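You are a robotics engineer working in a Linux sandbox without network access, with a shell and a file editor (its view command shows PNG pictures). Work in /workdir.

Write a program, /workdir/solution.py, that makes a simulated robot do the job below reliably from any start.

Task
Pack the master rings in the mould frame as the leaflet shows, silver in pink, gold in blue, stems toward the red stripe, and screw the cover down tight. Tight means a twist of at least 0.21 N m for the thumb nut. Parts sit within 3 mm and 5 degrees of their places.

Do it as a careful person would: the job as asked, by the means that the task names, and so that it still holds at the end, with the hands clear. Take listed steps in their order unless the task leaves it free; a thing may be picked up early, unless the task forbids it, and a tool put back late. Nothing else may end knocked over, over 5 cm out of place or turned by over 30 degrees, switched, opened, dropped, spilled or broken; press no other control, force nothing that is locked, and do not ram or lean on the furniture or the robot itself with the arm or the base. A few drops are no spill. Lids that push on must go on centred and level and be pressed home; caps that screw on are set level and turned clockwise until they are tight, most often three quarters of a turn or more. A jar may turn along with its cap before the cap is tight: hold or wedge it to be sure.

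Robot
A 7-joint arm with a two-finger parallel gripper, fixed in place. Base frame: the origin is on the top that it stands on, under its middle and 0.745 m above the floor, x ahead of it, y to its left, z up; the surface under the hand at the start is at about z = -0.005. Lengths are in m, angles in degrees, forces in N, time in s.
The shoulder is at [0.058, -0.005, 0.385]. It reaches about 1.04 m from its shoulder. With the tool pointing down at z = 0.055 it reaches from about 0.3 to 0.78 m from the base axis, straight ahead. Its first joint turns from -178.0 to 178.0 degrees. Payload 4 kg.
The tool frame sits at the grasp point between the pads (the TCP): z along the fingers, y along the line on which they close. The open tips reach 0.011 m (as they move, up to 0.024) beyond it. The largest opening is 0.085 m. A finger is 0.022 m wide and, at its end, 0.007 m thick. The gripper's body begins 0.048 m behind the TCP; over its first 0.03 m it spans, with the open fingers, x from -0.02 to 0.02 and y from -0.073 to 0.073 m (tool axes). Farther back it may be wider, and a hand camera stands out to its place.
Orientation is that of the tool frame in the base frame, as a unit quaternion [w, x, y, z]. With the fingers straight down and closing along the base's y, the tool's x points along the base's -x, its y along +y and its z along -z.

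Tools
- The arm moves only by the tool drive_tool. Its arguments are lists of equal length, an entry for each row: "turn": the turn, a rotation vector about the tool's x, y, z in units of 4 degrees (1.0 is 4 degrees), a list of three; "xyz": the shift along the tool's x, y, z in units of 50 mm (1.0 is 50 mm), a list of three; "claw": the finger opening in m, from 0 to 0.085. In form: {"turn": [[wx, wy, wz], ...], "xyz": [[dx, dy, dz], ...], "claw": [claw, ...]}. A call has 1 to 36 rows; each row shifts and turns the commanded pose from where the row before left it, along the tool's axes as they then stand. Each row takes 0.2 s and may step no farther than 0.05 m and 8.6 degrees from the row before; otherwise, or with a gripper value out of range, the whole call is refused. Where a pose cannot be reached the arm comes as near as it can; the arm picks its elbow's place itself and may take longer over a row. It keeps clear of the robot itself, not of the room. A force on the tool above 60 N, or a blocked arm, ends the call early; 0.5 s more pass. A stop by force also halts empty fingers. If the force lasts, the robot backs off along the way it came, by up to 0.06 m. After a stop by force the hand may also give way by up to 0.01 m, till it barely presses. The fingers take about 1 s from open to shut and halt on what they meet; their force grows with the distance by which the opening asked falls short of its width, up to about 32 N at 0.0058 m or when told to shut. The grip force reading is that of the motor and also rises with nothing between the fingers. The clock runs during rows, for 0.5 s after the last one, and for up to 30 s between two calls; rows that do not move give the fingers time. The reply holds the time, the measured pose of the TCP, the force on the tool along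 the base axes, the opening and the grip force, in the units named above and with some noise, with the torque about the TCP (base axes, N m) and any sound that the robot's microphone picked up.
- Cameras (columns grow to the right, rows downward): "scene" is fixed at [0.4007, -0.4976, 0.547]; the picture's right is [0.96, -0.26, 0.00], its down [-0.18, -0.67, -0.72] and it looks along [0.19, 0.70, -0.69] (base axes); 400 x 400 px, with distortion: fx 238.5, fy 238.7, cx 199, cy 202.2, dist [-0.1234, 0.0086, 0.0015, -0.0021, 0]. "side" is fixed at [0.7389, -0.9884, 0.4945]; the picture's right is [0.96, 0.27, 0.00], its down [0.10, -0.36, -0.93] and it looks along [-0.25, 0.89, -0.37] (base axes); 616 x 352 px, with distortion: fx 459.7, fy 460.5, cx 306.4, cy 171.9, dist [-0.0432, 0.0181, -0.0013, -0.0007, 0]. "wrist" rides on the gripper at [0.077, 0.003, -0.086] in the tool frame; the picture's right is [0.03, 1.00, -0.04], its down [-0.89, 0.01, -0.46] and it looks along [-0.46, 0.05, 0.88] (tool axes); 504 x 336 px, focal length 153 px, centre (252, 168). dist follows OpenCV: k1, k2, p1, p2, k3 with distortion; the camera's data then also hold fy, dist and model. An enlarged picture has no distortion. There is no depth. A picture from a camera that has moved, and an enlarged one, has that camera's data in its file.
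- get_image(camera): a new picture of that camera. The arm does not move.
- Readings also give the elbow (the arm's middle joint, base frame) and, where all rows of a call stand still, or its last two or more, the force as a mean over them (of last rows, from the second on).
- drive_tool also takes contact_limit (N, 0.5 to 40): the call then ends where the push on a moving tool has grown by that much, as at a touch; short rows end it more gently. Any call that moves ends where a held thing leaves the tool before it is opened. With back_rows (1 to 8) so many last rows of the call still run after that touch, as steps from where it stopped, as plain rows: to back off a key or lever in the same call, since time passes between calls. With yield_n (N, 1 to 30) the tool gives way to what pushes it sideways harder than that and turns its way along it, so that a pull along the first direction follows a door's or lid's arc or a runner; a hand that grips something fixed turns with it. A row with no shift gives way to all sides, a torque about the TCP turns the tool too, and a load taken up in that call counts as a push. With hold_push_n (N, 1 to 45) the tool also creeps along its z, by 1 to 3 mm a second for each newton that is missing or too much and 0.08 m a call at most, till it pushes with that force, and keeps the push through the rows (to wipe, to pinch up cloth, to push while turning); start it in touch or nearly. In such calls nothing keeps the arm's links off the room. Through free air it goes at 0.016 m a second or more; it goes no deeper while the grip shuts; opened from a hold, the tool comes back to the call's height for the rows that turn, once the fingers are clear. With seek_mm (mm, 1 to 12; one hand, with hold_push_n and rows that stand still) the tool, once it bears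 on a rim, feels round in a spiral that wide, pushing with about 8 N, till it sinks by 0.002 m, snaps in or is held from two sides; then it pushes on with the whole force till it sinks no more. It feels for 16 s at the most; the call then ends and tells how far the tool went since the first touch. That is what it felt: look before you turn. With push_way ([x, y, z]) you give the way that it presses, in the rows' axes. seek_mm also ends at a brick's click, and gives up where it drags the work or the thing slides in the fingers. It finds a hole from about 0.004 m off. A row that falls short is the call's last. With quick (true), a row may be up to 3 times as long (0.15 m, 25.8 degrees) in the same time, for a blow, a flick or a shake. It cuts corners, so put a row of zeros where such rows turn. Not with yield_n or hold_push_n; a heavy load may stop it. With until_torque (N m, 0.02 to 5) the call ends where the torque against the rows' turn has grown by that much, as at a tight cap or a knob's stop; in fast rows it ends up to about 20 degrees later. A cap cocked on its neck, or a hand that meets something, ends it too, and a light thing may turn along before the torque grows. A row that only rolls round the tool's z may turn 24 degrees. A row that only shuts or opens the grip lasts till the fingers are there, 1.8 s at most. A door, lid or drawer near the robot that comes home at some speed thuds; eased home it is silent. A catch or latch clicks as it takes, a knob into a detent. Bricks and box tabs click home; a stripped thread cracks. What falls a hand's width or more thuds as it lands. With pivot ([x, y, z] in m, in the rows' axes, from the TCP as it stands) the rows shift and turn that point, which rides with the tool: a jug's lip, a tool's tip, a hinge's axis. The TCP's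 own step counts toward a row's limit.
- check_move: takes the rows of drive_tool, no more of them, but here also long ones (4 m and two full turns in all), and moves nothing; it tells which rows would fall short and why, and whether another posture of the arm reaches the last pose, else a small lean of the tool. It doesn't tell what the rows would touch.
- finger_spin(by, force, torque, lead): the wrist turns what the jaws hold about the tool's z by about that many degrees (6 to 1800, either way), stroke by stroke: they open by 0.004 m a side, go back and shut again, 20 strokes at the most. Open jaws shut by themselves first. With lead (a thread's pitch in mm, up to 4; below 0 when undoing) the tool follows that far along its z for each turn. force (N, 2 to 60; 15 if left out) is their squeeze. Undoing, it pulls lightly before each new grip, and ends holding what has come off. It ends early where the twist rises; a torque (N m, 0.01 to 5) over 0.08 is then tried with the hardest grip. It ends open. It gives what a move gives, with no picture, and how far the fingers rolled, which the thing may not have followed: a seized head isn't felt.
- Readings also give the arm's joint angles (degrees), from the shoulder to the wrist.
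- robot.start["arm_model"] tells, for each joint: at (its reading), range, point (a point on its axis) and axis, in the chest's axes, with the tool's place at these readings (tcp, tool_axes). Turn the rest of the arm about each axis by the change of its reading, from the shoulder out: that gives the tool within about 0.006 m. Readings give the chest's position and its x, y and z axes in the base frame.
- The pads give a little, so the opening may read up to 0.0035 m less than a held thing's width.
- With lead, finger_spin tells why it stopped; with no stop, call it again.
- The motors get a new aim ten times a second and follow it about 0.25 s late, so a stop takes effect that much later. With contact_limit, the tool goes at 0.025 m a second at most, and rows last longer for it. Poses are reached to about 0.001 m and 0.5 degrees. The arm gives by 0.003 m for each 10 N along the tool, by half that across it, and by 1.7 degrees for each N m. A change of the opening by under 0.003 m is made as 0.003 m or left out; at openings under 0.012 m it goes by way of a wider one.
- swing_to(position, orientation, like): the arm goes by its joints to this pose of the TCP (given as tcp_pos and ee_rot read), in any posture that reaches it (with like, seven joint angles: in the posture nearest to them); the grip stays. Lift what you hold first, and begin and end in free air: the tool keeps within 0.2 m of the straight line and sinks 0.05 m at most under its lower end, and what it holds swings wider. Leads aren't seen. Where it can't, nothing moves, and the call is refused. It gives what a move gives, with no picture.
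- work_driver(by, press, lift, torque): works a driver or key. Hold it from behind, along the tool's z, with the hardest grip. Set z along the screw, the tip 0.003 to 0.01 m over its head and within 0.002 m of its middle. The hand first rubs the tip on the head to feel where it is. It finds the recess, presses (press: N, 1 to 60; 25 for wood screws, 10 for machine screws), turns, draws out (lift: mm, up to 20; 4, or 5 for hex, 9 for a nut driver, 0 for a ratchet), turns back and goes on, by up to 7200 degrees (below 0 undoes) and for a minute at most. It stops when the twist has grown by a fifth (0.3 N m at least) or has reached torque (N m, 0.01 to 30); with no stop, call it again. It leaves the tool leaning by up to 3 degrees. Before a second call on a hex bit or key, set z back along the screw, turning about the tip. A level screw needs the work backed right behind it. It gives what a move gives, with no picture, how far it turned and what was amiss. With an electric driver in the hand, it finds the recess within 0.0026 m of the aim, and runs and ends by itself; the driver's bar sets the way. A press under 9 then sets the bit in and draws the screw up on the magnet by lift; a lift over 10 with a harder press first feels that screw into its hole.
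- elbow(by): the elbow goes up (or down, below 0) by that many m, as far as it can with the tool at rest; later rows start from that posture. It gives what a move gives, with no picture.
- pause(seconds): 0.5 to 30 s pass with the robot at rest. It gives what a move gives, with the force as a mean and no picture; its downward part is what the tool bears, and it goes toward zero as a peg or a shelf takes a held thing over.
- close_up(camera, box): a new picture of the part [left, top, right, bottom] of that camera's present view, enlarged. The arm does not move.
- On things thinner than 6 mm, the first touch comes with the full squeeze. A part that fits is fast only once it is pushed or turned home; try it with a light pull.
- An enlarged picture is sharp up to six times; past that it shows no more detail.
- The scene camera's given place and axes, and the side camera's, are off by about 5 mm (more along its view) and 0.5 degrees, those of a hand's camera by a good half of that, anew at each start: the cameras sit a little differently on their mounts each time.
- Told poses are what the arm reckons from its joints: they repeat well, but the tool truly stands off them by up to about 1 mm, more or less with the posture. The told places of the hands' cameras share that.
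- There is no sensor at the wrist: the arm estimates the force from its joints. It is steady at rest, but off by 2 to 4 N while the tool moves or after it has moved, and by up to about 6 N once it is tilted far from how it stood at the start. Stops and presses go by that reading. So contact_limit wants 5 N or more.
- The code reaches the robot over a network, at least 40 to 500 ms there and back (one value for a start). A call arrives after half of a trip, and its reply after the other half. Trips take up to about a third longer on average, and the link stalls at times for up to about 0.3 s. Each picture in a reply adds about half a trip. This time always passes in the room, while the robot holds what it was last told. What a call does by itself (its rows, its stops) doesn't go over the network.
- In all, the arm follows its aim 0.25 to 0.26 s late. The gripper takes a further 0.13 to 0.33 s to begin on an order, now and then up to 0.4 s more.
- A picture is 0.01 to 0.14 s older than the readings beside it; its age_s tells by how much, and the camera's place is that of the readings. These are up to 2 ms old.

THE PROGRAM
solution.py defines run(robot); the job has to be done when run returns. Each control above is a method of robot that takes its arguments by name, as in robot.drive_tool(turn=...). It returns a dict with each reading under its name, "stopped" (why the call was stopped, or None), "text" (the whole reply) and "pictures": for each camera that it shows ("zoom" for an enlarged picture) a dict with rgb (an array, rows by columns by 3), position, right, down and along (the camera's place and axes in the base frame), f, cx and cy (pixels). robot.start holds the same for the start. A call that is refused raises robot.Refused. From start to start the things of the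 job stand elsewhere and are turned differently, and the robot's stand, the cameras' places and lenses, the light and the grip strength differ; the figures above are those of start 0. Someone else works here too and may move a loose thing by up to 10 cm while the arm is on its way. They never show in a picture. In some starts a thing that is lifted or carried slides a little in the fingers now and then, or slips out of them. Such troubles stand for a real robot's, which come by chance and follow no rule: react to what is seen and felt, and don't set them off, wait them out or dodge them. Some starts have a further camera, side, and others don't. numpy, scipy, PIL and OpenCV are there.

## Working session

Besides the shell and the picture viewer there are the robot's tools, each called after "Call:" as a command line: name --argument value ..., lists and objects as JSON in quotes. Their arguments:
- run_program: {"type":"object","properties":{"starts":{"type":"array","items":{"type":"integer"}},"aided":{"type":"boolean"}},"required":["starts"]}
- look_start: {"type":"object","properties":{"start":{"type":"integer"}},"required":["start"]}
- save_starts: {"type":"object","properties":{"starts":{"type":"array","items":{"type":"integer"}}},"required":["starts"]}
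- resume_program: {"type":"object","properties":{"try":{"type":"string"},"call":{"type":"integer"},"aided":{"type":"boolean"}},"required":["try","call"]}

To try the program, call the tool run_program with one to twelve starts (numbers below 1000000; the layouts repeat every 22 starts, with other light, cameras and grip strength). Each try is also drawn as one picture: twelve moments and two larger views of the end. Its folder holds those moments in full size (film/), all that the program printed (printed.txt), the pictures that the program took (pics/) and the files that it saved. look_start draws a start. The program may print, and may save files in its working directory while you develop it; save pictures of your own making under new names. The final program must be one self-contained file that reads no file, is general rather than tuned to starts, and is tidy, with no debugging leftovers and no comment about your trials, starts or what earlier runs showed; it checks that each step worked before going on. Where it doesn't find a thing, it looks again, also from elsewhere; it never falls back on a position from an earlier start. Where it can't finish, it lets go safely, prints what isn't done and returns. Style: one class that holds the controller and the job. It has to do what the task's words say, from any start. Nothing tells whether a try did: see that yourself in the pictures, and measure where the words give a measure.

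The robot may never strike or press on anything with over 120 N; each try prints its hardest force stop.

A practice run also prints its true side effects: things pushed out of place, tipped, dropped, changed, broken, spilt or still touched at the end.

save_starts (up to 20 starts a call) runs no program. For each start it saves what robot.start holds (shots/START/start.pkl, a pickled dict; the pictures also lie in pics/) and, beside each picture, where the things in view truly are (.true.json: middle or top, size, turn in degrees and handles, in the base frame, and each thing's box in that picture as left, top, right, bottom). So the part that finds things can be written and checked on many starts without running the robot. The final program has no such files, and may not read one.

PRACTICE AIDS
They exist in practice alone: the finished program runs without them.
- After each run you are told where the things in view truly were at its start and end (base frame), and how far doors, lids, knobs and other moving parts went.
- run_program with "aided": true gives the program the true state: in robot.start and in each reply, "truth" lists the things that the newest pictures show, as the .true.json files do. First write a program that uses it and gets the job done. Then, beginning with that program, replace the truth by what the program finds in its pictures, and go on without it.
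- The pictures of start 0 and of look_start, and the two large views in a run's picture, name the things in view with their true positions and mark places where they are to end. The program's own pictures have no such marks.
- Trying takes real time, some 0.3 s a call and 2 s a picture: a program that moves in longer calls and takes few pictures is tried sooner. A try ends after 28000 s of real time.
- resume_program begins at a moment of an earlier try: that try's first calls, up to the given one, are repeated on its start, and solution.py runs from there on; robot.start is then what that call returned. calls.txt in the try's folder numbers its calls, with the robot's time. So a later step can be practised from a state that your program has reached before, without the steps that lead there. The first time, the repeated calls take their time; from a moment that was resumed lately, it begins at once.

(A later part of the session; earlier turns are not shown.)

```bash
cd /workdir && cat src/00_head.py src/10_shapes.py src/20_vision.py
```

```text
"""Packs two master rings in a double mould frame and screws the cover down."""
import itertools
from collections import namedtuple
from types import SimpleNamespace

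import cv2
import numpy as np
from numpy.linalg import inv, norm
from scipy import fft, ndimage
from scipy.spatial.transform import Rotation

MM = 1e-3
X, Y, Z = np.eye(3)
DOWN = np.diag([1.0, -1.0, -1.0, 1.0])

# The parts' proportions in mm; their common scale is measured on the base.
# A part's origin is the middle of its top face, and its -y faces the stripe.
SIZE = {
    "base": (184.0, 120.0, 13.0),
    "frame": (170.4, 92.9, 18.4),
    "cover": (170.4, 92.9, 4.6),
    "bed": (44.6, 69.8, 11.5),
    "pad": (44.5, 69.7, 6.6),
    "ring": (22.0, 22.0, 6.0),
    "pin": (7.4, 7.4, 38.6),
    "lying pin": (7.4, 38.6, 7.4),
    "nut": (28.2, 28.2, 14.5),
    "block": (164.6, 42.8, 15.5),
}
STUD_X, STUD_HEIGHT, PIN_Y, HOLE_DEPTH = 75.6, 41.0, 36.9, 7.4
WINDOW_X, WINDOW = 31.5, (45.7, 70.9)
RECESS_Y, RECESS, RECESS_DEPTH, STEM = 11.5, 23.7, 6.0, 38.7
KNOB, KNOB_HEIGHT = 23.0, 21.5
ROUND, KEYED = ("pin", "nut"), ("bed", "ring")
RUBBER, SUNK = ("bed", "pad"), ("bed", "ring", "pad")
STOCK = {"base": 1, "frame": 1, "cover": 1, "nut": 2, "bed": 2, "pad": 2, "ring": 2, "block": 1, "pin": 2}
# How high the tops of the parts that wait on rests are over the table.
RAISED = {"pad": 19.0, "ring": 26.0, "pin": 42.0}

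# How each kind is held and put in: the turns of the hand on it, the hand's greatest tilt, how
# deep the fingers take it, how high over its seat it meets the mould, and how near to its
# seat it has to get before it is let go (degrees and mm).
Handling = namedtuple("Handling", "yaws tilt depth entry release")
HANDLING = {
    "pin": Handling(range(0, 360, 15), 50, 12.0, HOLE_DEPTH, 2.5),
    "lying pin": Handling((90, 270), 65, 5.2, HOLE_DEPTH, 2.5),
    "frame": Handling((90, 270), 40, 15.0, STUD_HEIGHT, 3.0),
    "bed": Handling((90, 270), 25, 4.5, 18.4, 15.0),
    "ring": Handling((90, 270), 15, 3.7, RECESS_DEPTH, 5.4),
    "pad": Handling((90, 270), 10, 3.3, 6.9, 5.4),
    "cover": Handling(range(0, 360, 15), 40, 15.0, 22.6, 3.0),
    "nut": Handling(range(0, 360, 15), 50, 9.0, 9.0, 4.0),
}
# Where a part is tried in turn, as a distance in mm and a direction from its seat.
NUDGES = [(0, 0), (0, 0), *itertools.product((0.7,), range(0, 360, 90)),
          *itertools.product((1.5,), range(0, 360, 60))]
PITCH, NUT_TRAVEL = 1.25, 9.0
# How a fallen part may lean, in degrees about its x and y.
LEANS = ((0, 0), (15, 0), (-15, 0), (0, 12), (0, -12))
STROKE_STEP = 8.25
TIGHT = 0.21
ATTEMPTS = 9

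# The leaflet's order: each part's kind and colour, and its seat on the base in mm.
STEPS = (
    ("pin", None, (0, PIN_Y, 31.2)), ("pin", None, (0, -PIN_Y, 31.2)),
    ("frame", None, (0, 0, 18.4)),
    ("bed", "pink", (-WINDOW_X, 0, 11.5)), ("bed", "blue", (WINDOW_X, 0, 11.5)),
    ("ring", "silver", (-WINDOW_X, RECESS_Y, 11.5)), ("ring", "gold", (WINDOW_X, RECESS_Y, 11.5)),
    ("pad", "pink", (-WINDOW_X, 0, 18.1)), ("pad", "blue", (WINDOW_X, 0, 18.1)),
    ("cover", None, (0, 0, 23.0)),
    ("nut", None, (STUD_X, 0, 37.5)), ("nut", None, (-STUD_X, 0, 37.5)),
)

# The robot's own measures in m.
OPEN = 0.085
SHOULDER = np.array([0.06, 0.0, 0.385])
UPPER_ARM, FOREARM, WRIST = 0.4208, 0.3144, 0.3095
NEAREST, FARTHEST = 0.252, 0.728
STAND = (((-0.095, -0.125, 0.06), (0.118, 0.214, 0.1)),
         ((0.015, -0.045, 0.1), (0.105, 0.045, 0.3)),
         ((-0.095, 0.125, 0.1), (-0.03, 0.195, 1.0)))
ELBOW_FENCE = (((1, 0, 0), 0.11), ((1, -0.6, 0), 0.04))

# The grid on which the room is mapped.
CELL, CORNER, CELLS = 0.01, np.array([-0.6, -1.2, -0.04]), (190, 240, 56)


class Job:
    """The controller and the job."""

    class Trouble(Exception):
        """A step did not work out."""

    def __init__(self, robot):
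        self.robot = robot
        self.tool = self.joints = self.gap = self.reply = None
        self.base = self.held = self.grip = self.width = None
        self.note(robot.start)
        self.claw = OPEN
        model, chest = robot.start["arm_model"], self.shift(*robot.start["chest position"])
        chest[:3, :3] = np.transpose(robot.start["chest axes"])
        tool = self.shift(*model["tcp"])
        tool[:3, :3] = Rotation.from_matrix(np.transpose(model["tool_axes"])).as_matrix()
        self.arm = SimpleNamespace(
            at=np.array(model["at"]), limits=np.add(model["range"], (1, -1)).T,
            points=self.apply(chest, model["point"]), axes=model["axis"] @ chest[:3, :3].T,
            tool=chest @ tool)
        self.lens = self.develop(robot.start["pictures"]["wrist"])
        self.mount = inv(self.tool) @ self.lens.told
        self.correction = np.eye(4)
        self.unit, self.table = MM, -5 * MM
        self.parts, self.rests, self.vacated = [], [], []
        self.heights = self.field = None
        self.skins = {}
        self.steps = list(STEPS)

    # ------------------------------------------------------------ geometry

    @staticmethod
    def turn(axis, degrees):
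        pose = np.eye(4)
        pose[:3, :3] = cv2.Rodrigues(np.radians(degrees) * np.asarray(axis, float))[0]
        return pose

    @staticmethod
    def shift(x, y, z):
        pose = np.eye(4)
        pose[:3, 3] = x, y, z
        return pose

    @classmethod
    def motion(cls, step):
        """The pose for a shift in mm and a rotation vector in degrees."""
        return cls.shift(*np.multiply(step[:3], MM)) @ cls.turn(step[3:6], 1.0)

    @staticmethod
    def apply(pose, points):
        return np.asarray(points) @ pose[:3, :3].T + pose[:3, 3]

    @staticmethod
    def rotation_vector(pose):
        return Rotation.from_matrix(pose[:3, :3]).as_rotvec(degrees=True)

    @staticmethod
    def bearing(vector):
        return np.degrees(np.arctan2(vector[1], vector[0]))

    @staticmethod
    def wrap(degrees):
        return (degrees + 180.0) % 360.0 - 180.0

    @classmethod
    def difference(cls, first, second):
        """The distance in m and the angle in degrees between two poses."""
        step = inv(first) @ second
        return norm(step[:3, 3]), norm(cls.rotation_vector(step))

    @classmethod
    def attitude(cls, heading, tilt, roll):
        """The tool pointing down and by tilt toward a heading, its camera side rolled from it."""
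        return cls.turn(Z, heading) @ cls.turn(Y, -tilt) @ cls.turn(Z, roll) @ DOWN

    @classmethod
    def above(cls, pose, height):
        return cls.shift(0, 0, height) @ pose

    @classmethod
    def box(cls, pose, low, high):
        """A box as its inverse pose and its half sizes."""
        low, high = np.asarray(low, float), np.asarray(high, float)
        return inv(pose @ cls.shift(*(low + high) / 2)), np.abs(high - low) / 2

    # -------------------------------------------------------------- shapes

    @staticmethod
    def line(start, end, count):
        """Edge samples, each a point and its tangent."""
        start, along = np.asarray(start, float), np.subtract(end, start)
        steps = (np.arange(count)[:, None] + 0.5) / count
        return np.hstack([start + steps * along,
                          np.tile(along / norm(along), (count, 1))])

    @staticmethod
    def circle(x, y, z, diameter, count, middle=0.0, span=360.0):
        angle = np.radians(middle + span * ((np.arange(count) + 0.5) / count - 0.5))
        cos, sin, zero = np.cos(angle), np.sin(angle), np.zeros(count)
        return np.column_stack([x + diameter / 2 * cos, y + diameter / 2 * sin, z + zero,
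                                -sin, cos, zero])

    @classmethod
    def rectangle(cls, x, y, width, length, pitch):
        corners = [np.array([x + i * width / 2, y + j * length / 2, 0.0])
                   for i, j in ((1, -1), (1, 1), (-1, 1), (-1, -1), (1, -1))]
        return np.vstack([cls.line(a, b, max(2, int(norm(b - a) / pitch)))
                          for a, b in zip(corners, corners[1:])])

    @classmethod
    def rod(cls, start, end, diameter, count, eye):
        """The two sides of a rod as seen from the eye."""
        side = np.cross(np.subtract(end, start), eye - start)
        side *= diameter / 2 / (norm(side) + 1e-9)
        return np.vstack([cls.line(start + s * side, end + s * side, count) for s in (1, -1)])

    def edges(self, kind, eye):
        """Groups of edge samples that a part shows to an eye, in mm in its own frame.

        Unless it is held, a ring is too thin and shiny for edges, and shows its middle lines.
        """
        width, length, height = SIZE[kind.split()[-1]]
        circle, rectangle = self.circle, self.rectangle
        facing = self.bearing(eye)
        if kind == "base":
            return [rectangle(0, 0, width, length, 6), rectangle(0, -54.3, 175.5, 8.2, 5),
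                    np.vstack([circle(0, s * PIN_Y, 0, 8.1, 14) for s in (1, -1)]),
                    np.vstack([circle(s * STUD_X, 0, STUD_HEIGHT, 6.1, 12) for s in (1, -1)])]
        if kind in ("frame", "cover"):
            holes = [circle(s * STUD_X, 0, 0, 9.2, 12) for s in (1, -1)]
            holes += [circle(0, s * PIN_Y, 0, 8.1, 12) for s in (1, -1)]
            groups = [rectangle(0, 0, width, length, 6), np.vstack(holes)]
            windows = [rectangle(s * WINDOW_X, 0, *WINDOW, 5) for s in (1, -1)]
            return groups + windows if kind == "frame" else groups
        if kind == "bed":
            groove = [self.line((x, -31.2, 0), (x, -1, 0), 12) for x in (2.15, -2.15)]
            return [rectangle(0, 0, width, length, 3), np.vstack(groove),
                    circle(0, RECESS_Y, 0, RECESS, 36, 90, 330)]
        if kind == "ring":
            return [circle(0, 0, -0.6, 19.7, 40, 90, 330),
                    self.line((0, -13, -2.4), (0, 1 - STEM, -2.4), 24)]
        if kind == "held ring":
            return [np.vstack([circle(0, 0, near, diameter, 14, facing, 145),
                               circle(0, 0, -height - near, diameter, 14, facing + 180, 145)])
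                    for diameter, near in ((21.8, -5.3), (17.8, -0.7))
                    ] + [self.rod((0, -15, -3), (0, 1 - STEM, -3), 2.6, 14, eye)]
        if kind == "held pin":
            return [circle(0, 0, 0, 5.7, 20), circle(0, 0, 0.9 - height, width, 12, facing, 150)]
        if kind == "lying pin":
            ends = np.array([(0, s * height / 2, -width / 2) for s in (1, -1)])
            return [*np.split(self.rod(*ends * (1, 0.9, 1), width, 16, eye), 2),
                    np.vstack([self.line(end - 2.6 * X, end + 2.6 * X, 5) for end in ends])]
        if kind == "nut":
            return [circle(0, 0, 0, width, 48), circle(0, 0, 0, 8.0, 24)]
        if kind == "pin":
            return [circle(0, 0, 0, 5.7, 20),
                    self.rod((0, 0, -2), (0, 0, 2 - height), width, 16, eye)]
        return [rectangle(0, 0, width, length, 3 if kind == "pad" else 5)]

    def extent(self, kind):
        """How far a part reaches from its origin, seen from above."""
        width, length, _ = SIZE[kind]
        return self.unit * {"ring": STEM, "pin": width / 2,
                            "nut": width / 2}.get(kind, np.hypot(width, length) / 2)

    def boxes(self, kind, pose):
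        """The boxes that fill a part."""
        x, y, height = np.divide(SIZE[kind], (2, 2, 1))
        spans = [((-x, -y, -height), (x, y, 0))]
        if kind == "base":
            spans += [((s * STUD_X - 4, -4, 0), (s * STUD_X + 4, 4, STUD_HEIGHT))
                      for s in (1, -1)]
        elif kind == "cover":
            spans.append(((-KNOB / 2, -KNOB / 2, 0), (KNOB / 2, KNOB / 2, KNOB_HEIGHT)))
        elif kind == "ring":
            spans.append(((-1.3, -STEM, -4.3), (1.3, -y, -1.7)))
        elif kind == "frame":
            inner, outer = WINDOW_X - WINDOW[0] / 2, WINDOW_X + WINDOW[0] / 2
            spans = [((-inner, -y, -height), (inner, y, 0))]
            for s in (1, -1):
                spans += [((s * outer, -y, -height), (s * x, y, 0)),
                          ((-x, s * WINDOW[1] / 2, -height), (x, s * y, 0))]
        return [self.box(pose, *np.multiply(span, self.unit)) for span in spans]

    @staticmethod
    def tip(gap):
        """How far the finger tips reach beyond the TCP at an opening."""
        return min(0.024, np.sqrt(0.05715 ** 2 - (gap / 2 - 0.0055) ** 2) - 0.03256)

    @classmethod
    def hand_spans(cls, gap):
        """The hand as boxes in the tool frame; the first six are the fingers' ends."""
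        y, tip = gap / 2, cls.tip(gap)
        finger = [((-0.011, y, tip - 0.038), (0.011, y + 0.0075, tip)),
                  ((-0.007, y + 0.007, tip - 0.04), (0.007, y + 0.014, tip - 0.0065)),
                  ((-0.007, y + 0.014, tip - 0.04), (0.007, y + 0.021, tip - 0.018)),
                  ((-0.02, y * 0.6, tip - 0.065), (0.02, y + 0.03, tip - 0.039))]
        spans = [np.multiply(span, (1, s, 1)) for span in finger for s in (1, -1)]
        reach = 0.062 + y / 4
        return spans + [((-0.02, -reach, -0.095), (0.02, reach, tip - 0.06)),
                        ((-0.04, -0.04, -0.15), (0.04, 0.04, -0.07)),
                        ((-0.068, -0.025, -0.13), (-0.04, 0.025, -0.08)),
                        ((-0.045, -0.045, -0.34), (0.045, 0.045, -0.15)),
                        ((0.04, -0.048, -0.175), (0.085, 0.048, -0.13)),
                        ((0.04, -0.028, -0.13), (0.1, 0.028, -0.075))]

    def scenery(self, without=()):
        """The boxes of the stand and of every known thing that is not in the hand."""
        boxes = [self.box(np.eye(4), *span) for span in STAND] + self.rests
        for part in self.parts:
            if part is not self.held and not any(part is other for other in without):
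                boxes += self.boxes(part.kind, part.pose)
        return boxes

    # -------------------------------------------------------------- vision

    @staticmethod
    def camera_pose(picture):
        pose = np.eye(4)
        axes = np.column_stack([picture["right"], picture["down"], picture["along"]])
        pose[:3, :3] = Rotation.from_matrix(axes).as_matrix()
        pose[:3, 3] = picture["position"]
        return pose

    def develop(self, picture):
        """Turns a picture of the wrist camera into a view to measure in."""
        rgb = np.ascontiguousarray(picture["rgb"], np.uint8)
        tone = np.sqrt(cv2.GaussianBlur(rgb.astype(np.float32), (0, 0), 0.8) + 4.0)
        noise = np.median(norm(tone[:, 2:] - tone[:, :-2], axis=2)) / 2
        return SimpleNamespace(rgb=rgb, tone=tone, noise=max(noise, 0.04), f=picture["f"],
                               centre=np.array([picture["cx"], picture["cy"]]) - 0.5,
                               size=np.array(rgb.shape[1::-1]), gap=self.gap,
                               told=self.camera_pose(picture))

    def look(self, points=None):
        """A new view, enlarged as far as it still holds these points."""
        if points is None:
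            return self.develop(self.robot.get_image(camera="wrist")["pictures"]["wrist"])
        size = self.lens.size
        pixels = np.clip(self.project(self.foresee(self.tool), points), 0, size)
        low, high = pixels.min(axis=0), pixels.max(axis=0)
        half = size / 2 * max(((high - low) / size).max(), 1 / 6)
        middle = np.clip((low + high) / 2, half, size - half)
        box = [int(round(side)) for side in np.r_[middle - half, middle + half]]
        return self.develop(self.robot.close_up(camera="wrist", box=box)["pictures"]["zoom"])

    def foresee(self, tool):
        """What the camera would cover with the tool at a pose."""
        return SimpleNamespace(**{**vars(self.lens), "told": tool @ self.mount, "gap": self.gap})

    def around(self, centre, radius):
        return self.circle(*centre, 2 * radius, 16)[:, :3]

    def eye(self, view):
        return view.told @ self.correction

    def tool_in(self, view):
        return view.told @ inv(self.mount)

    def project(self, view, points, eye=None):
        local = self.apply(inv(self.eye(view) if eye is None else eye), points)
        return local[..., :2] / np.maximum(local[..., 2:], 1e-3) * view.f + view.centre

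    def homography(self, view, corner, height, pitch):
        """Maps the cells of a level grid to a view's pixels."""
        grid = np.array([[pitch, 0, corner[0]], [0, pitch, corner[1]], [0, 0, height], [0, 0, 1]])
        lens = np.array([[view.f, 0, view.centre[0]], [0, view.f, view.centre[1]], [0, 0, 1]])
        return lens @ inv(self.eye(view))[:3] @ grid

    def blockers(self, view, part=None):
        """The boxes that may stand between the camera and a part."""
        tool = self.tool_in(view)
        boxes = [self.box(tool, *span) for span in self.hand_spans(view.gap)[:10]]
        if self.held is not None and self.held is not part:
            boxes += self.boxes(self.held.kind, tool @ self.grip)
        return boxes + self.scenery([part, *self.every("bed")])

    def visible(self, view, points, boxes):
        pixels = self.project(view, points)
        seen = np.all((pixels > 3) & (pixels < view.size - 4), axis=1)
        eye = self.eye(view)[:3, 3]
        end = 1 - 2 * MM / norm(points - eye, axis=1)
        for inverse, half in boxes:
            start = self.apply(inverse, eye)
            ray = self.apply(inverse, points) - start + 1e-12
            near = (-np.sign(ray) * (half + 0.7 * MM) - start) / ray
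            far = (np.sign(ray) * (half + 0.7 * MM) - start) / ray
            seen &= np.maximum(near.max(axis=1), 0) >= np.minimum(far.min(axis=1), end)
        return seen

    @staticmethod
    def sample(image, pixels):
        pixels = pixels.astype(np.float32)
        return cv2.remap(image, pixels[..., 0], pixels[..., 1], cv2.INTER_LINEAR,
                         borderMode=cv2.BORDER_REPLICATE)

    def detail(self, view, pose):
        """How many pixels a millimetre covers at a pose."""
        return MM * view.f / max(0.05, self.apply(inv(self.eye(view)), pose[:3, 3])[2])

    def ridges(self, view, pixels, normal, width):
        """How much rows of pixels stand out from what lies to both sides of them."""
        width = max(width, 2.0)
        tone = cv2.GaussianBlur(view.tone, (0, 0), width / 4)
        first, second = (self.sample(tone, pixels) - self.sample(tone, pixels + s * normal[:, None])
                         for s in (width, -width))
        lighter = (first + second).max(axis=2) > 0
        return np.sqrt(np.maximum(0, (first * second).sum(axis=2))) * np.where(lighter, 0.7, 0.15)

    def match_edges(self, view, kind, pose, boxes, reach):
        """Pairs each visible edge sample with the likeliest edge within reach pixels."""
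        groups = self.edges(kind, self.apply(inv(pose), self.eye(view)[:3, 3]) / self.unit)
        model = np.vstack(groups)
        points = self.apply(pose, model[:, :3] * self.unit)
        pixels = self.project(view, points)
        tangent = self.project(view, points + 1e-4 * model[:, 3:] @ pose[:3, :3].T) - pixels
        tangent /= norm(tangent, axis=1, keepdims=True) + 1e-12
        normal = tangent[:, ::-1] * (-1, 1)
        steps = np.arange(-reach - 1, reach + 1.01, 0.5)
        across = pixels[:, None] + steps[:, None] * normal[:, None]
        left, middle, right = (self.sample(view.tone, across + s * tangent[:, None])
                               for s in (-1, 0, 1))
        if kind == "ring":
            slope = self.ridges(view, across[:, 1:-1], normal, 1.8 * self.detail(view, pose))
        else:
            profile = (left + middle + right) / 3
            slope = norm(profile[:, 2:] - profile[:, :-2], axis=2)
        askew = norm(right - left, axis=2)[:, 2:-2] / 2
        before, here, after = slope[:, :-2], slope[:, 1:-1], slope[:, 2:]
        peak = (here >= before) & (here > after) & (here > 2.2 * view.noise) & (here > 1.7 * askew)
        offset = steps[2:-2] + 0.25 * (before - after) / np.minimum(before - 2 * here + after, -1e-6)
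        offset = np.where(peak, offset, 1e3)
        rank = np.sqrt(here) * np.exp(-(offset / reach) ** 2)
        rows, best = np.arange(len(model)), rank.argmax(axis=1)
        seen = self.visible(view, points, boxes)
        return SimpleNamespace(
            model=model[:, :3], normal=normal, seen=seen, miss=np.abs(offset).min(axis=1),
            target=pixels + offset[rows, best][:, None] * normal,
            weight=seen * peak[rows, best] * np.minimum(1, here[rows, best] / (8 * view.noise)),
            group=np.repeat(np.arange(len(groups)), [len(group) for group in groups]))

    def fit(self, sightings, kind, freedom, part=None, reaches=(4, 3, 2, 2), pose=None,
            pivot=None, calibrate=False):
        """Moves a part's model onto its edges in some views, and returns its pose.

        sightings are pairs of a view and the pose that the part seems to have in it.
        freedom holds the expected shifts (mm) and turns (degrees) from pose, along the
        axes of pivot. With calibrate, the scale and the camera's mounting are fitted too.
        """
        views = [view for view, _ in sightings]
        pose = sightings[-1][1] if pose is None else pose
        pivot = pose if pivot is None else pivot
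        inner, unit, correction = inv(pivot) @ pose, self.unit, self.correction
        spread = np.r_[freedom, np.multiply((0.05, 4, 4, 4, 0.5, 0.5, 0.5), calibrate)]
        spread[5] *= kind not in ROUND
        free = np.flatnonzero(spread)
        boxes = [self.blockers(view, part) for view in views]

        def unpack(state):
            return (pivot @ self.motion(state[:6]) @ inner, unit * (1 + state[6]),
                    correction @ self.motion(state[7:]))

        def misses(state, matches):
            place, scale, mounting = unpack(state)
            return np.concatenate([
                ((self.project(view, self.apply(place, match.model * scale), view.told @ mounting)
                  - match.target) * match.normal).sum(axis=1)
                for view, match in zip(views, matches)])

        def improve(state, matches, tolerance):
            trust = np.concatenate([match.weight for match in matches])
            error = misses(state, matches)
            slopes = np.column_stack([
                (misses(state + 1e-3 * spread * (np.arange(13) == i), matches) - error) / 1e-3
                for i in free])
            for _ in range(4):
                weighted = slopes.T * trust / (1 + (error / tolerance) ** 2)
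                step = -np.linalg.solve(weighted @ slopes + np.eye(len(free)),
                                        weighted @ error + state[free] / spread[free])
                state[free] += step * spread[free]
                error = error + slopes @ step

        found = np.zeros(13)
        if len(views) > 1:
            own = [self.match_edges(view, kind, seeming, blocking, 2)
                   for (view, seeming), blocking in zip(sightings, boxes)]
            for pixels in (100, 10, 2):
                improve(found, own, pixels)
        for reach in reaches:
            pose, self.unit, self.correction = unpack(found)
            improve(found, [self.match_edges(view, kind, pose, blocking, reach)
                            for view, blocking in zip(views, boxes)], 0.3 * reach)
        pose, self.unit, self.correction = unpack(found)
        return pose

    def support(self, view, kind, pose, part=None):
        """For each group of a part's edges: the share found in the view, or nan if hidden."""
        match = self.match_edges(view, kind, pose, self.blockers(view, part), 3)
        found = match.miss < np.clip(0.5 * self.detail(view, pose), 1.0, 2.5)
        shares = []
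        for index in range(match.group.max() + 1):
            group = match.group == index
            seen = match.seen & group
            shares.append(found[seen].mean() if seen.sum() > 0.25 * group.sum() else np.nan)
        return np.array(shares)

    def colour(self, view, pose, points):
        pixels = self.project(view, self.apply(pose, np.asarray(points)[:, :3] * self.unit))
        return self.sample(view.rgb, pixels[None])[0] + 1.0

    def tint(self, view, kind, pose):
        """The log ratios red to green and blue to green of a rubber part or a ring."""
        if kind == "ring":
            points = np.vstack([self.line((0, -14, -2), (0, -36, -2), 30),
                                self.circle(0, 0, 0, 19.7, 50)])
            colours = self.colour(view, pose, points)
            colours = colours[np.argsort(colours.sum(axis=1))[20:]]
        else:
            colours = self.colour(view, pose, self.rectangle(0, 0, 34, 58, 4))
        return np.median(np.log(colours[:, (0, 2)] / colours[:, 1:2]), axis=0)

    def rubber_colour(self, view, pose):
        red, blue = self.tint(view, "pad", pose)
        if blue - red > 0.25:
            return "blue"
        return "pink" if red > 0.2 and blue + red / 2 > -0.18 else None

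    def likeness(self, view, kind, pose, part=None):
        """How well a view shows a part of this kind at this pose, from 0 to 1."""
        shares = self.support(view, kind, pose, part)
        if kind == "base":
            shares = shares[:2]
        if np.isnan(shares).sum() * 2 > len(shares) or (part is None and np.isnan(shares).any()):
            return 0.0
        score = (np.nanmean(shares) + np.nanmin(shares)) / 2
        if kind == "pin":
            score = 0.6 * np.nan_to_num(shares[0]) ** 2 + 0.4 * score
        if kind == "cover" and np.nan_to_num(self.support(view, "frame", pose, part)[2:]).mean() > 0.5:
            return 0.0
        if kind == "pad":
            recess = [np.nan_to_num(self.support(view, "bed", pose @ self.turn(Z, yaw), part)[1:]).mean()
                      for yaw in (0, 180)]
            if max(recess) > 0.5 or self.rubber_colour(view, pose) is None:
                return 0.0
        if kind == "base" and part is None:
            stripe, plate = (np.median(self.colour(view, pose, self.line((-80, y, 0), (80, y, 0), 30)),
                                       axis=0) for y in (-54.3, -20))
            if stripe[0] / stripe[1] < 1.4 * plate[0] / plate[1]:
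                return 0.0
        return score

    def templates(self, kind, pitch, cells):
        """The spectra of a part's top edges at all its turns, as doubled-angle fields."""
        model = np.vstack(self.edges(kind, 1e4 * Z))
        model = model[(np.abs(model[:, 2]) < 4) & (np.abs(model[:, 5]) < 0.1)]
        points, along = model[:, :2] @ (1, 1j), model[:, 3:5] @ (1, 1j)
        if kind == "ring":
            points, along = np.r_[points + 1.1j * along, points - 1.1j * along], np.tile(along, 2)
        points, field = points * self.unit / pitch, along ** 2 / len(along)
        span = 0 if kind in ROUND else 360 if kind in (*KEYED, "base") else 180
        count = max(1, int(np.radians(span) * np.abs(points).max() / 2.5))
        for yaw in np.arange(count) * span / count:
            spin = np.exp(1j * np.radians(yaw))
            image = np.zeros((cells, cells), np.complex64)
            at = np.round(points * spin)
            np.add.at(image, (at.imag.astype(int), at.real.astype(int)), -field * spin ** 2)
            yield yaw, np.conj(fft.fft2(image))

    def detect(self, view, kind, centre, radius, part=None, most=3):
        """Finds parts of a kind whose top is near the height of centre, within radius of it.

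        Returns (likeness, pose) pairs, the best first.
        """
        fine = norm(self.eye(view)[:3, 3] - centre) / view.f < 0.8 * MM and radius < 0.17
        pitch = {"pin": 0.4, "ring": 0.7 if fine else 1.0, "nut": 1.0, "bed": 1.5,
                 "pad": 1.5, "base": 2.0 if part else 3.0}.get(kind, 2.0) * MM
        cells = fft.next_fast_len(int(2 * (radius + self.extent(kind)) / pitch))
        corner = np.asarray(centre[:2]) - pitch * cells / 2
        mapping = self.homography(view, corner, centre[2], pitch)
        flags = cv2.INTER_LINEAR | cv2.WARP_INVERSE_MAP
        shrink = pitch * view.f / norm(self.eye(view)[:3, 3] - centre)
        tone = cv2.GaussianBlur(view.tone, (0, 0), max(0.1, 0.5 * shrink))
        flat = cv2.warpPerspective(tone, mapping, (cells, cells), flags=flags,
                                   borderValue=(np.nan,) * 3)
        down, across = np.nan_to_num(np.gradient(flat, axis=(0, 1)))
        field = ((across + 1j * down) ** 2).sum(axis=2)
        power = cv2.GaussianBlur(np.abs(field), (0, 0), 1.5)
        field /= (np.abs(field) + power) / 2 + (3 * view.noise) ** 2
        spectrum = fft.fft2(ndimage.gaussian_filter(field, 0.7).astype(np.complex64))
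        best, yaws = np.zeros((2, cells, cells), np.float32)
        for yaw, template in self.templates(kind, pitch, cells):
            score = fft.ifft2(spectrum * template).real
            yaws[score > best] = yaw
            best = np.maximum(best, score)
        apart = 2 * int(0.4 * min(SIZE[kind][:2]) * self.unit / pitch) + 1
        rows, columns = np.nonzero((best == ndimage.maximum_filter(best, apart)) & (best > 0.25))
        inside = np.hypot(rows - cells / 2, columns - cells / 2) * pitch <= radius
        rows, columns = rows[inside], columns[inside]
        found = []
        for i in np.argsort(-best[rows, columns])[:most]:
            x, y = corner + pitch * np.array([columns[i], rows[i]])
            pose = self.shift(x, y, centre[2]) @ self.turn(Z, yaws[rows[i], columns[i]])
            rise = 15 if kind == "base" else 3
            if kind in ("pin", "ring") or (part and part.seat is not None):
                rise = 0
            pose = self.fit([(view, pose)], kind, (9, 9, rise, 0, 0, 9), part,
                            (max(3, round(2 * shrink)), 3, 2))
            found.append((self.likeness(view, kind, pose, part), pose))
        return sorted(found, key=lambda hit: -hit[0])
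```

```bash
cd /workdir && cat src/30_motion.py src/40_paths.py src/50_survey.py
```

```text
    # -------------------------------------------------------------- motion

    def note(self, reply):
        """Takes in the readings of a reply, and returns why the call stopped, if it did."""
        self.tool = self.shift(*reply["tcp_pos"])
        self.tool[:3, :3] = Rotation.from_quat(np.roll(reply["ee_rot"], -1)).as_matrix()
        self.joints = np.array(reply["joint angles"])
        self.gap = reply["finger_gap"]
        self.reply = reply
        if self.held and (self.gap < max(self.width / 2, self.width - 9 * MM) or not self.squeezing()):
            part, self.held, self.claw = self.held, None, self.width + 5 * MM
            part.pose, part.fallen = self.tool @ self.grip, True
            raise self.Trouble(f"the {part.kind} slipped out of the fingers")
        return reply["stopped"]

    def squeezing(self):
        return self.reply["finger_force"] > 1

    def chain(self, joints):
        """The tool's pose, and the joints' points and axes, at these joint angles."""
        pose, points, axes = np.eye(4), [], []
        for point, axis, angle in zip(self.arm.points, self.arm.axes, joints - self.arm.at):
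            points.append(self.apply(pose, point))
            axes.append(pose[:3, :3] @ axis)
            hinge = self.turn(axis, angle)
            hinge[:3, 3] = point - hinge[:3, :3] @ point
            pose = pose @ hinge
        return pose @ self.arm.tool, np.array(points), np.array(axes)

    @staticmethod
    def wrist(tool):
        """The way from the shoulder to the wrist."""
        return tool[:3, 3] - WRIST * tool[:3, 2] - SHOULDER

    def posture(self, tool):
        """Joint angles that reach a pose with the elbow up and off the mast, or None."""
        wrist = self.wrist(tool)
        span = norm(wrist)
        if not NEAREST < span < FARTHEST:
            return None
        bend = np.arccos((span ** 2 - UPPER_ARM ** 2 - FOREARM ** 2) / (2 * UPPER_ARM * FOREARM))
        lean = np.arccos(wrist[2] / span) - np.arcsin(FOREARM * np.sin(bend) / span)
        heading, lean, bend = self.bearing(wrist), np.degrees(lean), np.degrees(bend)
        hand = self.turn(Y, -lean - bend) @ self.turn(Z, -heading) @ tool
        flex, side = np.degrees(np.arccos(np.clip(hand[2, 2], -1, 1))), self.bearing(hand[:, 2])
        if abs(side) > 90:
            flex, side = -flex, self.wrap(side + 180)
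        side *= min(1, abs(flex) / 30) ** 2
        roll = self.bearing((-hand[0, 0] - hand[1, 1], hand[0, 1] - hand[1, 0]))
        joints = np.array([heading, lean, 0, bend, -side, flex, self.wrap(side - roll)])
        ease = np.array([1, 1, 0.4, 1, 1, 1, 1])
        for iteration in range(30):
            pose, points, axes = self.chain(joints)
            way, limit = min(ELBOW_FENCE, key=lambda fence: fence[1] - points[3] @ fence[0])
            error = np.r_[tool[:3, 3] - pose[:3, 3],
                          WRIST * cv2.Rodrigues(tool[:3, :3] @ pose[:3, :3].T)[0].ravel(),
                          max(0, limit - iteration * MM - points[3] @ way)]
            if norm(error[:6]) < 0.3 * MM and error[6] < 5 * MM:
                return joints
            elbow = np.cross(axes, points[3] - points) @ way * (np.arange(7) < 3) * (error[6] > 0)
            slopes = np.column_stack([np.cross(axes, pose[:3, 3] - points), WRIST * axes, elbow]).T * ease
            step = ease * np.degrees(
                slopes.T @ np.linalg.solve(slopes @ slopes.T + 1e-5 * np.eye(7), error))
            joints = np.clip(joints + step / max(1, np.abs(step).max() / 20), *self.arm.limits)
        return None

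    def blend(self, start, end, share):
        rotation = self.rotation_vector(inv(start) @ end)
        return self.shift(*(end - start)[:3, 3] * share) @ start @ self.turn(rotation, share)

    def between(self, start, end, step=0.03, degrees=6.0):
        """The poses after start on the straight way to end."""
        distance, angle = self.difference(start, end)
        count = int(max(distance / step, angle / degrees)) + 1
        return [self.blend(start, end, (index + 1) / count) for index in range(count)]

    def follow(self, poses, **options):
        """Drives through the poses, a row each. Returns why it stopped early, if it did."""
        limits = np.multiply((0.045, 8.4), 3 if options.get("quick") else 1)
        poses = [pose for step in zip([self.tool] + poses, poses) for pose in self.between(*step, *limits)]
        for first in range(0, len(poses), 36):
            batch = poses[first:first + 36]
            steps = [inv(a) @ b for a, b in zip([self.tool] + batch, batch)]
            stopped = self.note(self.robot.drive_tool(
                turn=[(self.rotation_vector(step) / 4).tolist() for step in steps],
                xyz=[(step[:3, 3] / 0.05).tolist() for step in steps],
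                claw=[self.claw] * len(steps), **options))
            if stopped:
                return stopped
        return None

    def move(self, pose, step=0.03, **options):
        return self.follow(self.between(self.tool, pose, step), **options)

    def lift(self, height):
        self.move(self.above(self.tool, height), 8 * MM)

    def feel(self, pose, step=1.5 * MM, force=7):
        """Moves slowly, and tells whether something was touched on the way."""
        return bool(self.move(pose, step, contact_limit=force))

    def settle(self, pose, tolerance=0.2 * MM):
        """Reaches a pose exactly.

        The joints stick in small moves, so each correction repeats the same run-up.
        """
        tips, aim = self.shift(0, 0, self.tip(self.gap)), pose
        aside = self.shift(*self.turn(Z, self.bearing(self.wrist(pose)) + 45)[:3, 0] * 4 * MM)
        for attempt in range(10):
            over = self.above(aim, 5 * MM)
            detour = aside @ over @ self.turn(Z, 1.5)
            self.follow(self.between(self.tool, detour) + [detour, over, aim])
            miss = inv(self.tool @ tips) @ pose @ tips
            error = max(norm(miss[:3, 3] * (1, 1, 0.4)),
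                        norm(self.rotation_vector(miss) * (0.3, 0.3, 1)) * MM)
            if error < tolerance * (1 + attempt / 10):
                return
            aim = self.blend(self.tool, pose, 0.6)

    def set_claw(self, opening):
        self.claw = float(np.clip(opening, 0, OPEN))
        self.follow([self.tool] * 2)

    def swing(self, joints):
        """Goes to a posture by the joints, in short stretches."""
        start = self.joints
        count = int(np.abs((joints - start) * (1, 1, 1, 1, 0.6, 1, 0.25)).max() / 40) + 1
        for via in np.linspace(start, joints, count + 1)[1:]:
            pose = self.chain(via)[0]
            orientation = np.roll(Rotation.from_matrix(pose[:3, :3]).as_quat(), 1)
            try:
                stopped = self.note(self.robot.swing_to(
                    position=pose[:3, 3].tolist(), orientation=orientation.tolist(),
                    like=via.tolist()))
            except self.robot.Refused:
                stopped = self.move(pose)
            if stopped:
                return stopped
        return self.rest()

    def rest(self):
        """Lets the arm come to a standstill."""
        return self.note(self.robot.pause(seconds=0.5))

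    # --------------------------------------------------------------- paths

    @staticmethod
    def cheapest(options, extra, limit=np.inf):
        """Of (cost, option) pairs, the option whose cost and extra cost add up to the least."""
        chosen = None
        for cost, option in sorted(options, key=lambda pair: pair[0]):
            if cost >= limit:
                break
            cost += extra(option)
            if cost < limit:
                limit, chosen = cost, option
        return chosen

    @staticmethod
    def shell(low, high, pitch):
        """Points all over the faces of a box."""
        ticks = [np.linspace(a, b, int(abs(b - a) / pitch) + 2) for a, b in zip(low, high)]
        points = np.stack(np.meshgrid(*ticks), axis=-1).reshape(-1, 3)
        return points[np.any((points == low) | (points == high), axis=1)]

    def skin(self, gap):
        """Points on the hand in the tool frame, and the margin that each needs."""
        key = round(gap, 3)
        if key not in self.skins:
            spans = self.hand_spans(key)
            ends = np.vstack([self.shell(*span, 6 * MM) for span in spans[:6]])
            body = np.vstack([self.shell(*span, 20 * MM) for span in spans[6:]])
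            self.skins[key] = np.vstack([ends, body]), np.repeat([0, 4 * MM], [len(ends), len(body)])
        return self.skins[key]

    def load(self):
        """Points on the held part in the tool frame."""
        boxes = self.boxes(self.held.kind, self.grip) if self.held else []
        return np.vstack([np.zeros((0, 3))] + [
            self.apply(inv(inverse), self.shell(-half, half, 12 * MM))
            for inverse, half in boxes])

    def distances(self, points, boxes):
        """How far each point is from the nearest box, as far as that is little."""
        least = np.full(len(points), np.inf)
        for inverse, half in boxes:
            beyond = np.abs(self.apply(inverse, points)) - half
            least = np.minimum(least, np.maximum(np.maximum(*beyond.T[:2]), beyond[:, 2]))
        return least

    def room(self, points):
        """How far each point is from the tall things in the room."""
        return ndimage.map_coordinates(self.field, ((points - CORNER) / CELL - 0.5).T, order=1,
                                       mode="nearest")

    def risk(self, tool, gap, boxes, load=(), margin=3 * MM):
        """A cost for coming near things: 0 when well clear, and 10 at a touch."""
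        points, margins = self.skin(gap)
        points = self.apply(tool, np.vstack([points, *load]))
        margins = np.pad(margins, (0, len(points) - len(margins)))
        near = (np.minimum(self.distances(points, boxes), points[:, 2] - self.table) - margins).min()
        far = self.room(points).min()
        return 10 * (np.clip(1 - near / margin, 0, 2) ** 2 + 2 * max(0, 1 - far / 0.05) ** 3)

    def strain(self, tool):
        """A cost for a posture near the arm's limits or near tall things."""
        joints = self.posture(tool)
        if joints is None:
            return np.inf
        span = norm(self.wrist(tool))
        forearm = np.linspace(*self.chain(joints)[1][[3, 5]], 12)
        return (max(0, span - 0.7, 0.28 - span) / 0.015 + max(0, abs(joints[6]) - 135) / 10
                + max(0, abs(joints[5]) - 100, -joints[1]) / 5
                + 10 * max(0, 2 - self.room(forearm).min() / 0.05) ** 2)

    def way_up(self, pose, height, boxes, load):
        """Waypoints from a pose to where the hand and its load are this high over the table."""
        lowest = self.apply(pose, np.vstack([self.skin(self.gap)[0], load]))[:, 2].min()
        options = []
        for distance, heading in [(0, 0), *itertools.product((0.04, 0.08, 0.12), range(0, 360, 30))]:
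            aside = self.shift(*self.turn(Z, heading)[:3, 0] * distance) @ pose
            top = self.above(aside, max(0, self.table + height - lowest))
            wrist = self.wrist(top)
            reach = np.sqrt(max(0.09, (FARTHEST - 2 * MM) ** 2 - wrist[2] ** 2))
            top[:2, 3] -= wrist[:2] * max(0, 1 - reach / norm(wrist[:2]))
            options.append((100 * distance, (aside, top)))

        def danger(way):
            if any(self.posture(stop) is None for stop in way if not np.allclose(stop, pose)):
                return np.inf
            return sum(self.risk(tool, self.gap, boxes, [load], 8 * MM)
                       for tool in self.between(pose, way[0], 0.02) + self.between(*way, 0.02))

        return self.cheapest(options, danger)

    def travel(self, goal):
        if not self.try_travel(goal):
            raise self.Trouble("there is no clear way")

    def try_travel(self, goal):
        """Goes to a pose in free air by the lowest clear way. Tells whether there was one."""
        boxes, load = self.scenery(), self.load()

        def danger(tools):
            return max(self.risk(tool, self.gap, boxes, [load], 8 * MM) for tool in tools)

        allowed = danger([self.tool, goal]) + 0.2
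        distance, angle = self.difference(self.tool, goal)
        straight = self.between(self.tool, goal, 0.015)
        if (distance < 0.25 and angle < 12 and danger(straight) < allowed
                and all(np.isfinite(self.strain(tool)) for tool in straight)):
            self.arrive(goal, self.move(goal))
            return True
        routes = []
        for height in np.arange(0.075, 0.45, 0.04):
            out, back = (self.way_up(pose, height, boxes, load) for pose in (self.tool, goal))
            if out is None or back is None:
                continue
            start, end = self.posture(out[1]), self.posture(back[1])
            if end is None:
                continue
            start = self.joints if start is None else start
            arms = [self.chain(joints) for joints in np.linspace(start, end, 50)]
            forearms = np.vstack([np.linspace(*points[[3, 5]], 12) for _, points, _ in arms])
            cost = danger([arm[0] for arm in arms]) + max(0, 0.1 - self.room(forearms).min()) * 100
            routes.append((cost, out, end, back))
            if cost < 0.05:
                break
        if not routes or min(route[0] for route in routes) > allowed + 2:
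            return False
        _, out, end, back = min(routes, key=lambda route: route[0])
        self.arrive(goal, self.follow(self.between(self.tool, out[0]) + self.between(*out))
                    or self.swing(end)
                    or self.follow(self.between(self.tool, back[0]) + self.between(back[0], goal)))
        return True

    def arrive(self, goal, stopped):
        distance, angle = self.difference(self.tool, goal)
        if stopped or distance > 8 * MM or angle > 3:
            raise self.Trouble(f"the hand did not arrive ({stopped or 'it fell short'})")

    # -------------------------------------------------------------- survey

    def rise(self):
        """Takes the hand straight up and in, over whatever may stand on the table."""
        up = self.above(self.tool, max(0, 0.44 - self.tool[2, 3]))
        wrist = self.wrist(up) * (1, 1, 0)
        near = self.shift(*wrist * (0.37 / norm(wrist) - 1)) @ up
        self.follow(self.between(self.tool, up) + self.between(up, near))
        self.lookout(self.bearing(wrist), 0.42, 0.56, 0, 0)

    def lookout(self, heading, radius, height, tilt, roll):
        """Takes the camera to a point of an arc high above the table."""
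        pose = (self.shift(*self.polar(heading, radius, height)) @ self.attitude(heading, tilt, roll)
                @ self.shift(*-self.mount[:3, 3]))
        joints = self.posture(pose)
        self.arrive(pose, self.move(pose) if joints is None else self.swing(joints))

    def polar(self, heading, radius, height):
        return SHOULDER * (1, 1, 0) + self.apply(self.turn(Z, heading), (radius, 0, height))

    def sweep(self, headings, tilt, distance, roll=0):
        """Looks from the arc over a band of the table. Returns wide and enlarged views."""
        wide, close = [], []
        for index, heading in enumerate(headings):
            self.lookout(heading, *((0.48, 0.56), (0.45, 0.53))[index % 2], tilt, roll)
            wide.append(self.look())
            for toward in (heading, 1.45 * heading) if abs(heading) > 45 else (heading,):
                close.append(self.look(self.around(self.polar(toward, distance, 0), 0.22)))
        return wide, close

    def surface_points(self, views, tilt):
        """For each view, the points in space on which its neighbours agree."""
        lens, (width, height) = views[0], views[0].size
        pixels = np.dstack(np.meshgrid(np.arange(width), np.arange(height))).reshape(-1, 2)
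        rays = np.column_stack([(pixels - lens.centre) / lens.f, np.ones(len(pixels))])
        free = self.visible(lens, self.apply(self.eye(lens), 0.2 * rays), self.blockers(lens))
        free = ndimage.binary_erosion(free.reshape(height, width), iterations=5)
        matrix = np.array([[lens.f, 0, lens.centre[0]], [0, lens.f, lens.centre[1]], [0, 0, 1]])
        greys = [view.tone.mean(axis=2) for view in views]
        details = [(grey - cv2.GaussianBlur(grey, (0, 0), 3)) * free for grey in greys]
        nearness = np.arange(0.9, 4.5, 0.035)
        for index, (view, detail) in enumerate(zip(views, details)):
            eye = self.eye(view)
            normal = self.attitude(self.bearing(eye[:3, 3] - SHOULDER), tilt, 0)[:3, 2] @ eye[:3, :3]
            power = cv2.blur(detail ** 2, (7, 7)) + np.float32(0.6 * view.noise) ** 2
            scores = np.zeros((len(nearness), height, width), np.float32)
            for other in sorted(range(len(views)), key=lambda other: abs(other - index))[1:5]:
                step = inv(self.eye(views[other])) @ eye
                for score, near in zip(scores, nearness):
                    mapping = step[:3, :3] + np.outer(step[:3, 3], normal) * near
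                    seen = cv2.warpPerspective(
                        details[other], matrix @ mapping @ inv(matrix), (width, height),
                        flags=cv2.INTER_LINEAR | cv2.WARP_INVERSE_MAP)
                    score += np.maximum(0, 2 * cv2.blur(seen * detail, (7, 7))
                                        / (power + cv2.blur(seen ** 2, (7, 7)))) ** 2
            best, top = scores.argmax(axis=0), scores.max(axis=0)
            for level, score in enumerate(scores):
                score[np.abs(best - level) < 7] = 0
            slope = np.hypot(*np.gradient(greys[index]))
            sure = ((top > 1.4) & (scores.max(axis=0) < 0.7 * top)
                    & (slope > 0.6 * ndimage.maximum_filter(slope, 11))
                    & (slope > view.noise)).ravel()
            depths = 1 / (nearness[best.ravel()[sure]] * (rays[sure] @ normal))
            yield self.apply(eye, rays[sure] * depths[:, None])

    def relief(self, sweeps):
        """The height of what the sweeps show over each cell of the grid, or -1 for nothing."""
        votes, hit = np.zeros(CELLS, np.uint8), np.zeros(CELLS, bool)
        bounds = np.column_stack([CORNER, CORNER + CELL * np.array(CELLS)])
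        for points in itertools.chain(*(self.surface_points(*sweep) for sweep in sweeps)):
            counts = np.histogramdd(points, CELLS, bounds)[0]
            hit |= counts > 0
            votes += ndimage.uniform_filter(counts, 3) * 27 > 2.5
        levels = CORNER[2] + CELL * (np.arange(CELLS[2]) + 0.5)
        return np.where(hit & (votes > 1), levels, -1.0).max(axis=2)

    @staticmethod
    def grid():
        """The middles of the cells of the room's plan."""
        return CORNER[:2] + CELL * (np.moveaxis(np.indices(CELLS[:2]), 0, -1) + 0.5)

    def footprint(self, boxes):
        """How far each cell of the room's plan lies outside the boxes, seen from above."""
        least = np.full(CELLS[:2], np.inf)
        for inverse, half in boxes:
            level = np.full(CELLS[:2], inv(inverse)[2, 3])
            beyond = np.abs(self.apply(inverse, np.dstack([self.grid(), level]))) - half
            least = np.minimum(least, norm(np.maximum(beyond, 0), axis=2))
        return least

    def map_room(self, height):
        """Works out the distance to all that is over this high and is not the job's own."""
        stand, *_ = boxes = self.scenery()
        own = (self.footprint(boxes) < 0.025) & (self.heights < self.table + 0.075)
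        self.heights[own | (self.footprint([stand]) < 0.05)] = -1
        seen = self.heights > -1
        outline = cv2.convexHull(np.argwhere(seen.T).astype(np.int32))
        inside = ndimage.maximum_filter(cv2.fillConvexPoly(seen.astype(np.uint8), outline, 1), 3)
        nearest = tuple(ndimage.distance_transform_edt(~seen, return_indices=True)[1])
        # A bare wall shows no depth: expect one behind the outermost raised things.
        wall = ((inside == 0) & (ndimage.maximum_filter(self.heights, 7)[nearest] > 0.03)
                & (norm(self.grid() - SHOULDER[:2], axis=2) > 0.57))
        tall = np.where(self.heights > self.table + height, self.heights, -1)
        tall = np.where(wall, 1.0, ndimage.grey_closing(tall, 3))
        levels = CORNER[2] + CELL * np.arange(CELLS[2])
        self.field = ndimage.distance_transform_edt(tall[..., None] < levels, CELL)

    def survey(self, roll):
        """Looks over the whole table. Returns the wide views by sweeps, and enlarged views."""
        self.rise()
        near, near_close = self.sweep(np.linspace(68, -65, 10), 0, 0.33, roll)
        far, far_close = self.sweep(np.linspace(-65, 68, 14), 36, 0.73, roll)
        return [(near, 0), (far, 36)], near_close + far_close

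    def level(self, kind):
        """The height at which the top of a waiting part is expected."""
        return self.table + RAISED.get(kind, SIZE[kind][2]) * self.unit

    def candidates(self, kind, views, height):
        """The poses at which views seem to show a kind of part, the likeliest first."""
        hits = []
        for view in views:
            middle = np.linalg.solve(self.homography(view, (0, 0), height, 1), [*view.size / 2, 1])
            hits += self.detect(view, kind, np.r_[middle[:2] / middle[2], height], 0.3, most=4)
        groups = []
        for score, pose in sorted(hits, key=lambda hit: -hit[0]):
            if score < 0.5 or self.room(pose[None, :3, 3])[0] < 0.008:
                continue
            for scores, first in groups:
                if self.difference(first, pose)[0] < 0.015 + 0.2 * self.extent(kind):
                    scores.append(score)
                    break
            else:
                groups.append(([score], pose))
        groups.sort(key=lambda group: -np.dot((group[0] + [0.4, 0.4])[:3], (2, 1, 1)))
        return [pose for _, pose in groups if norm(pose[:2, 3] - SHOULDER[:2]) < 1.0]
```

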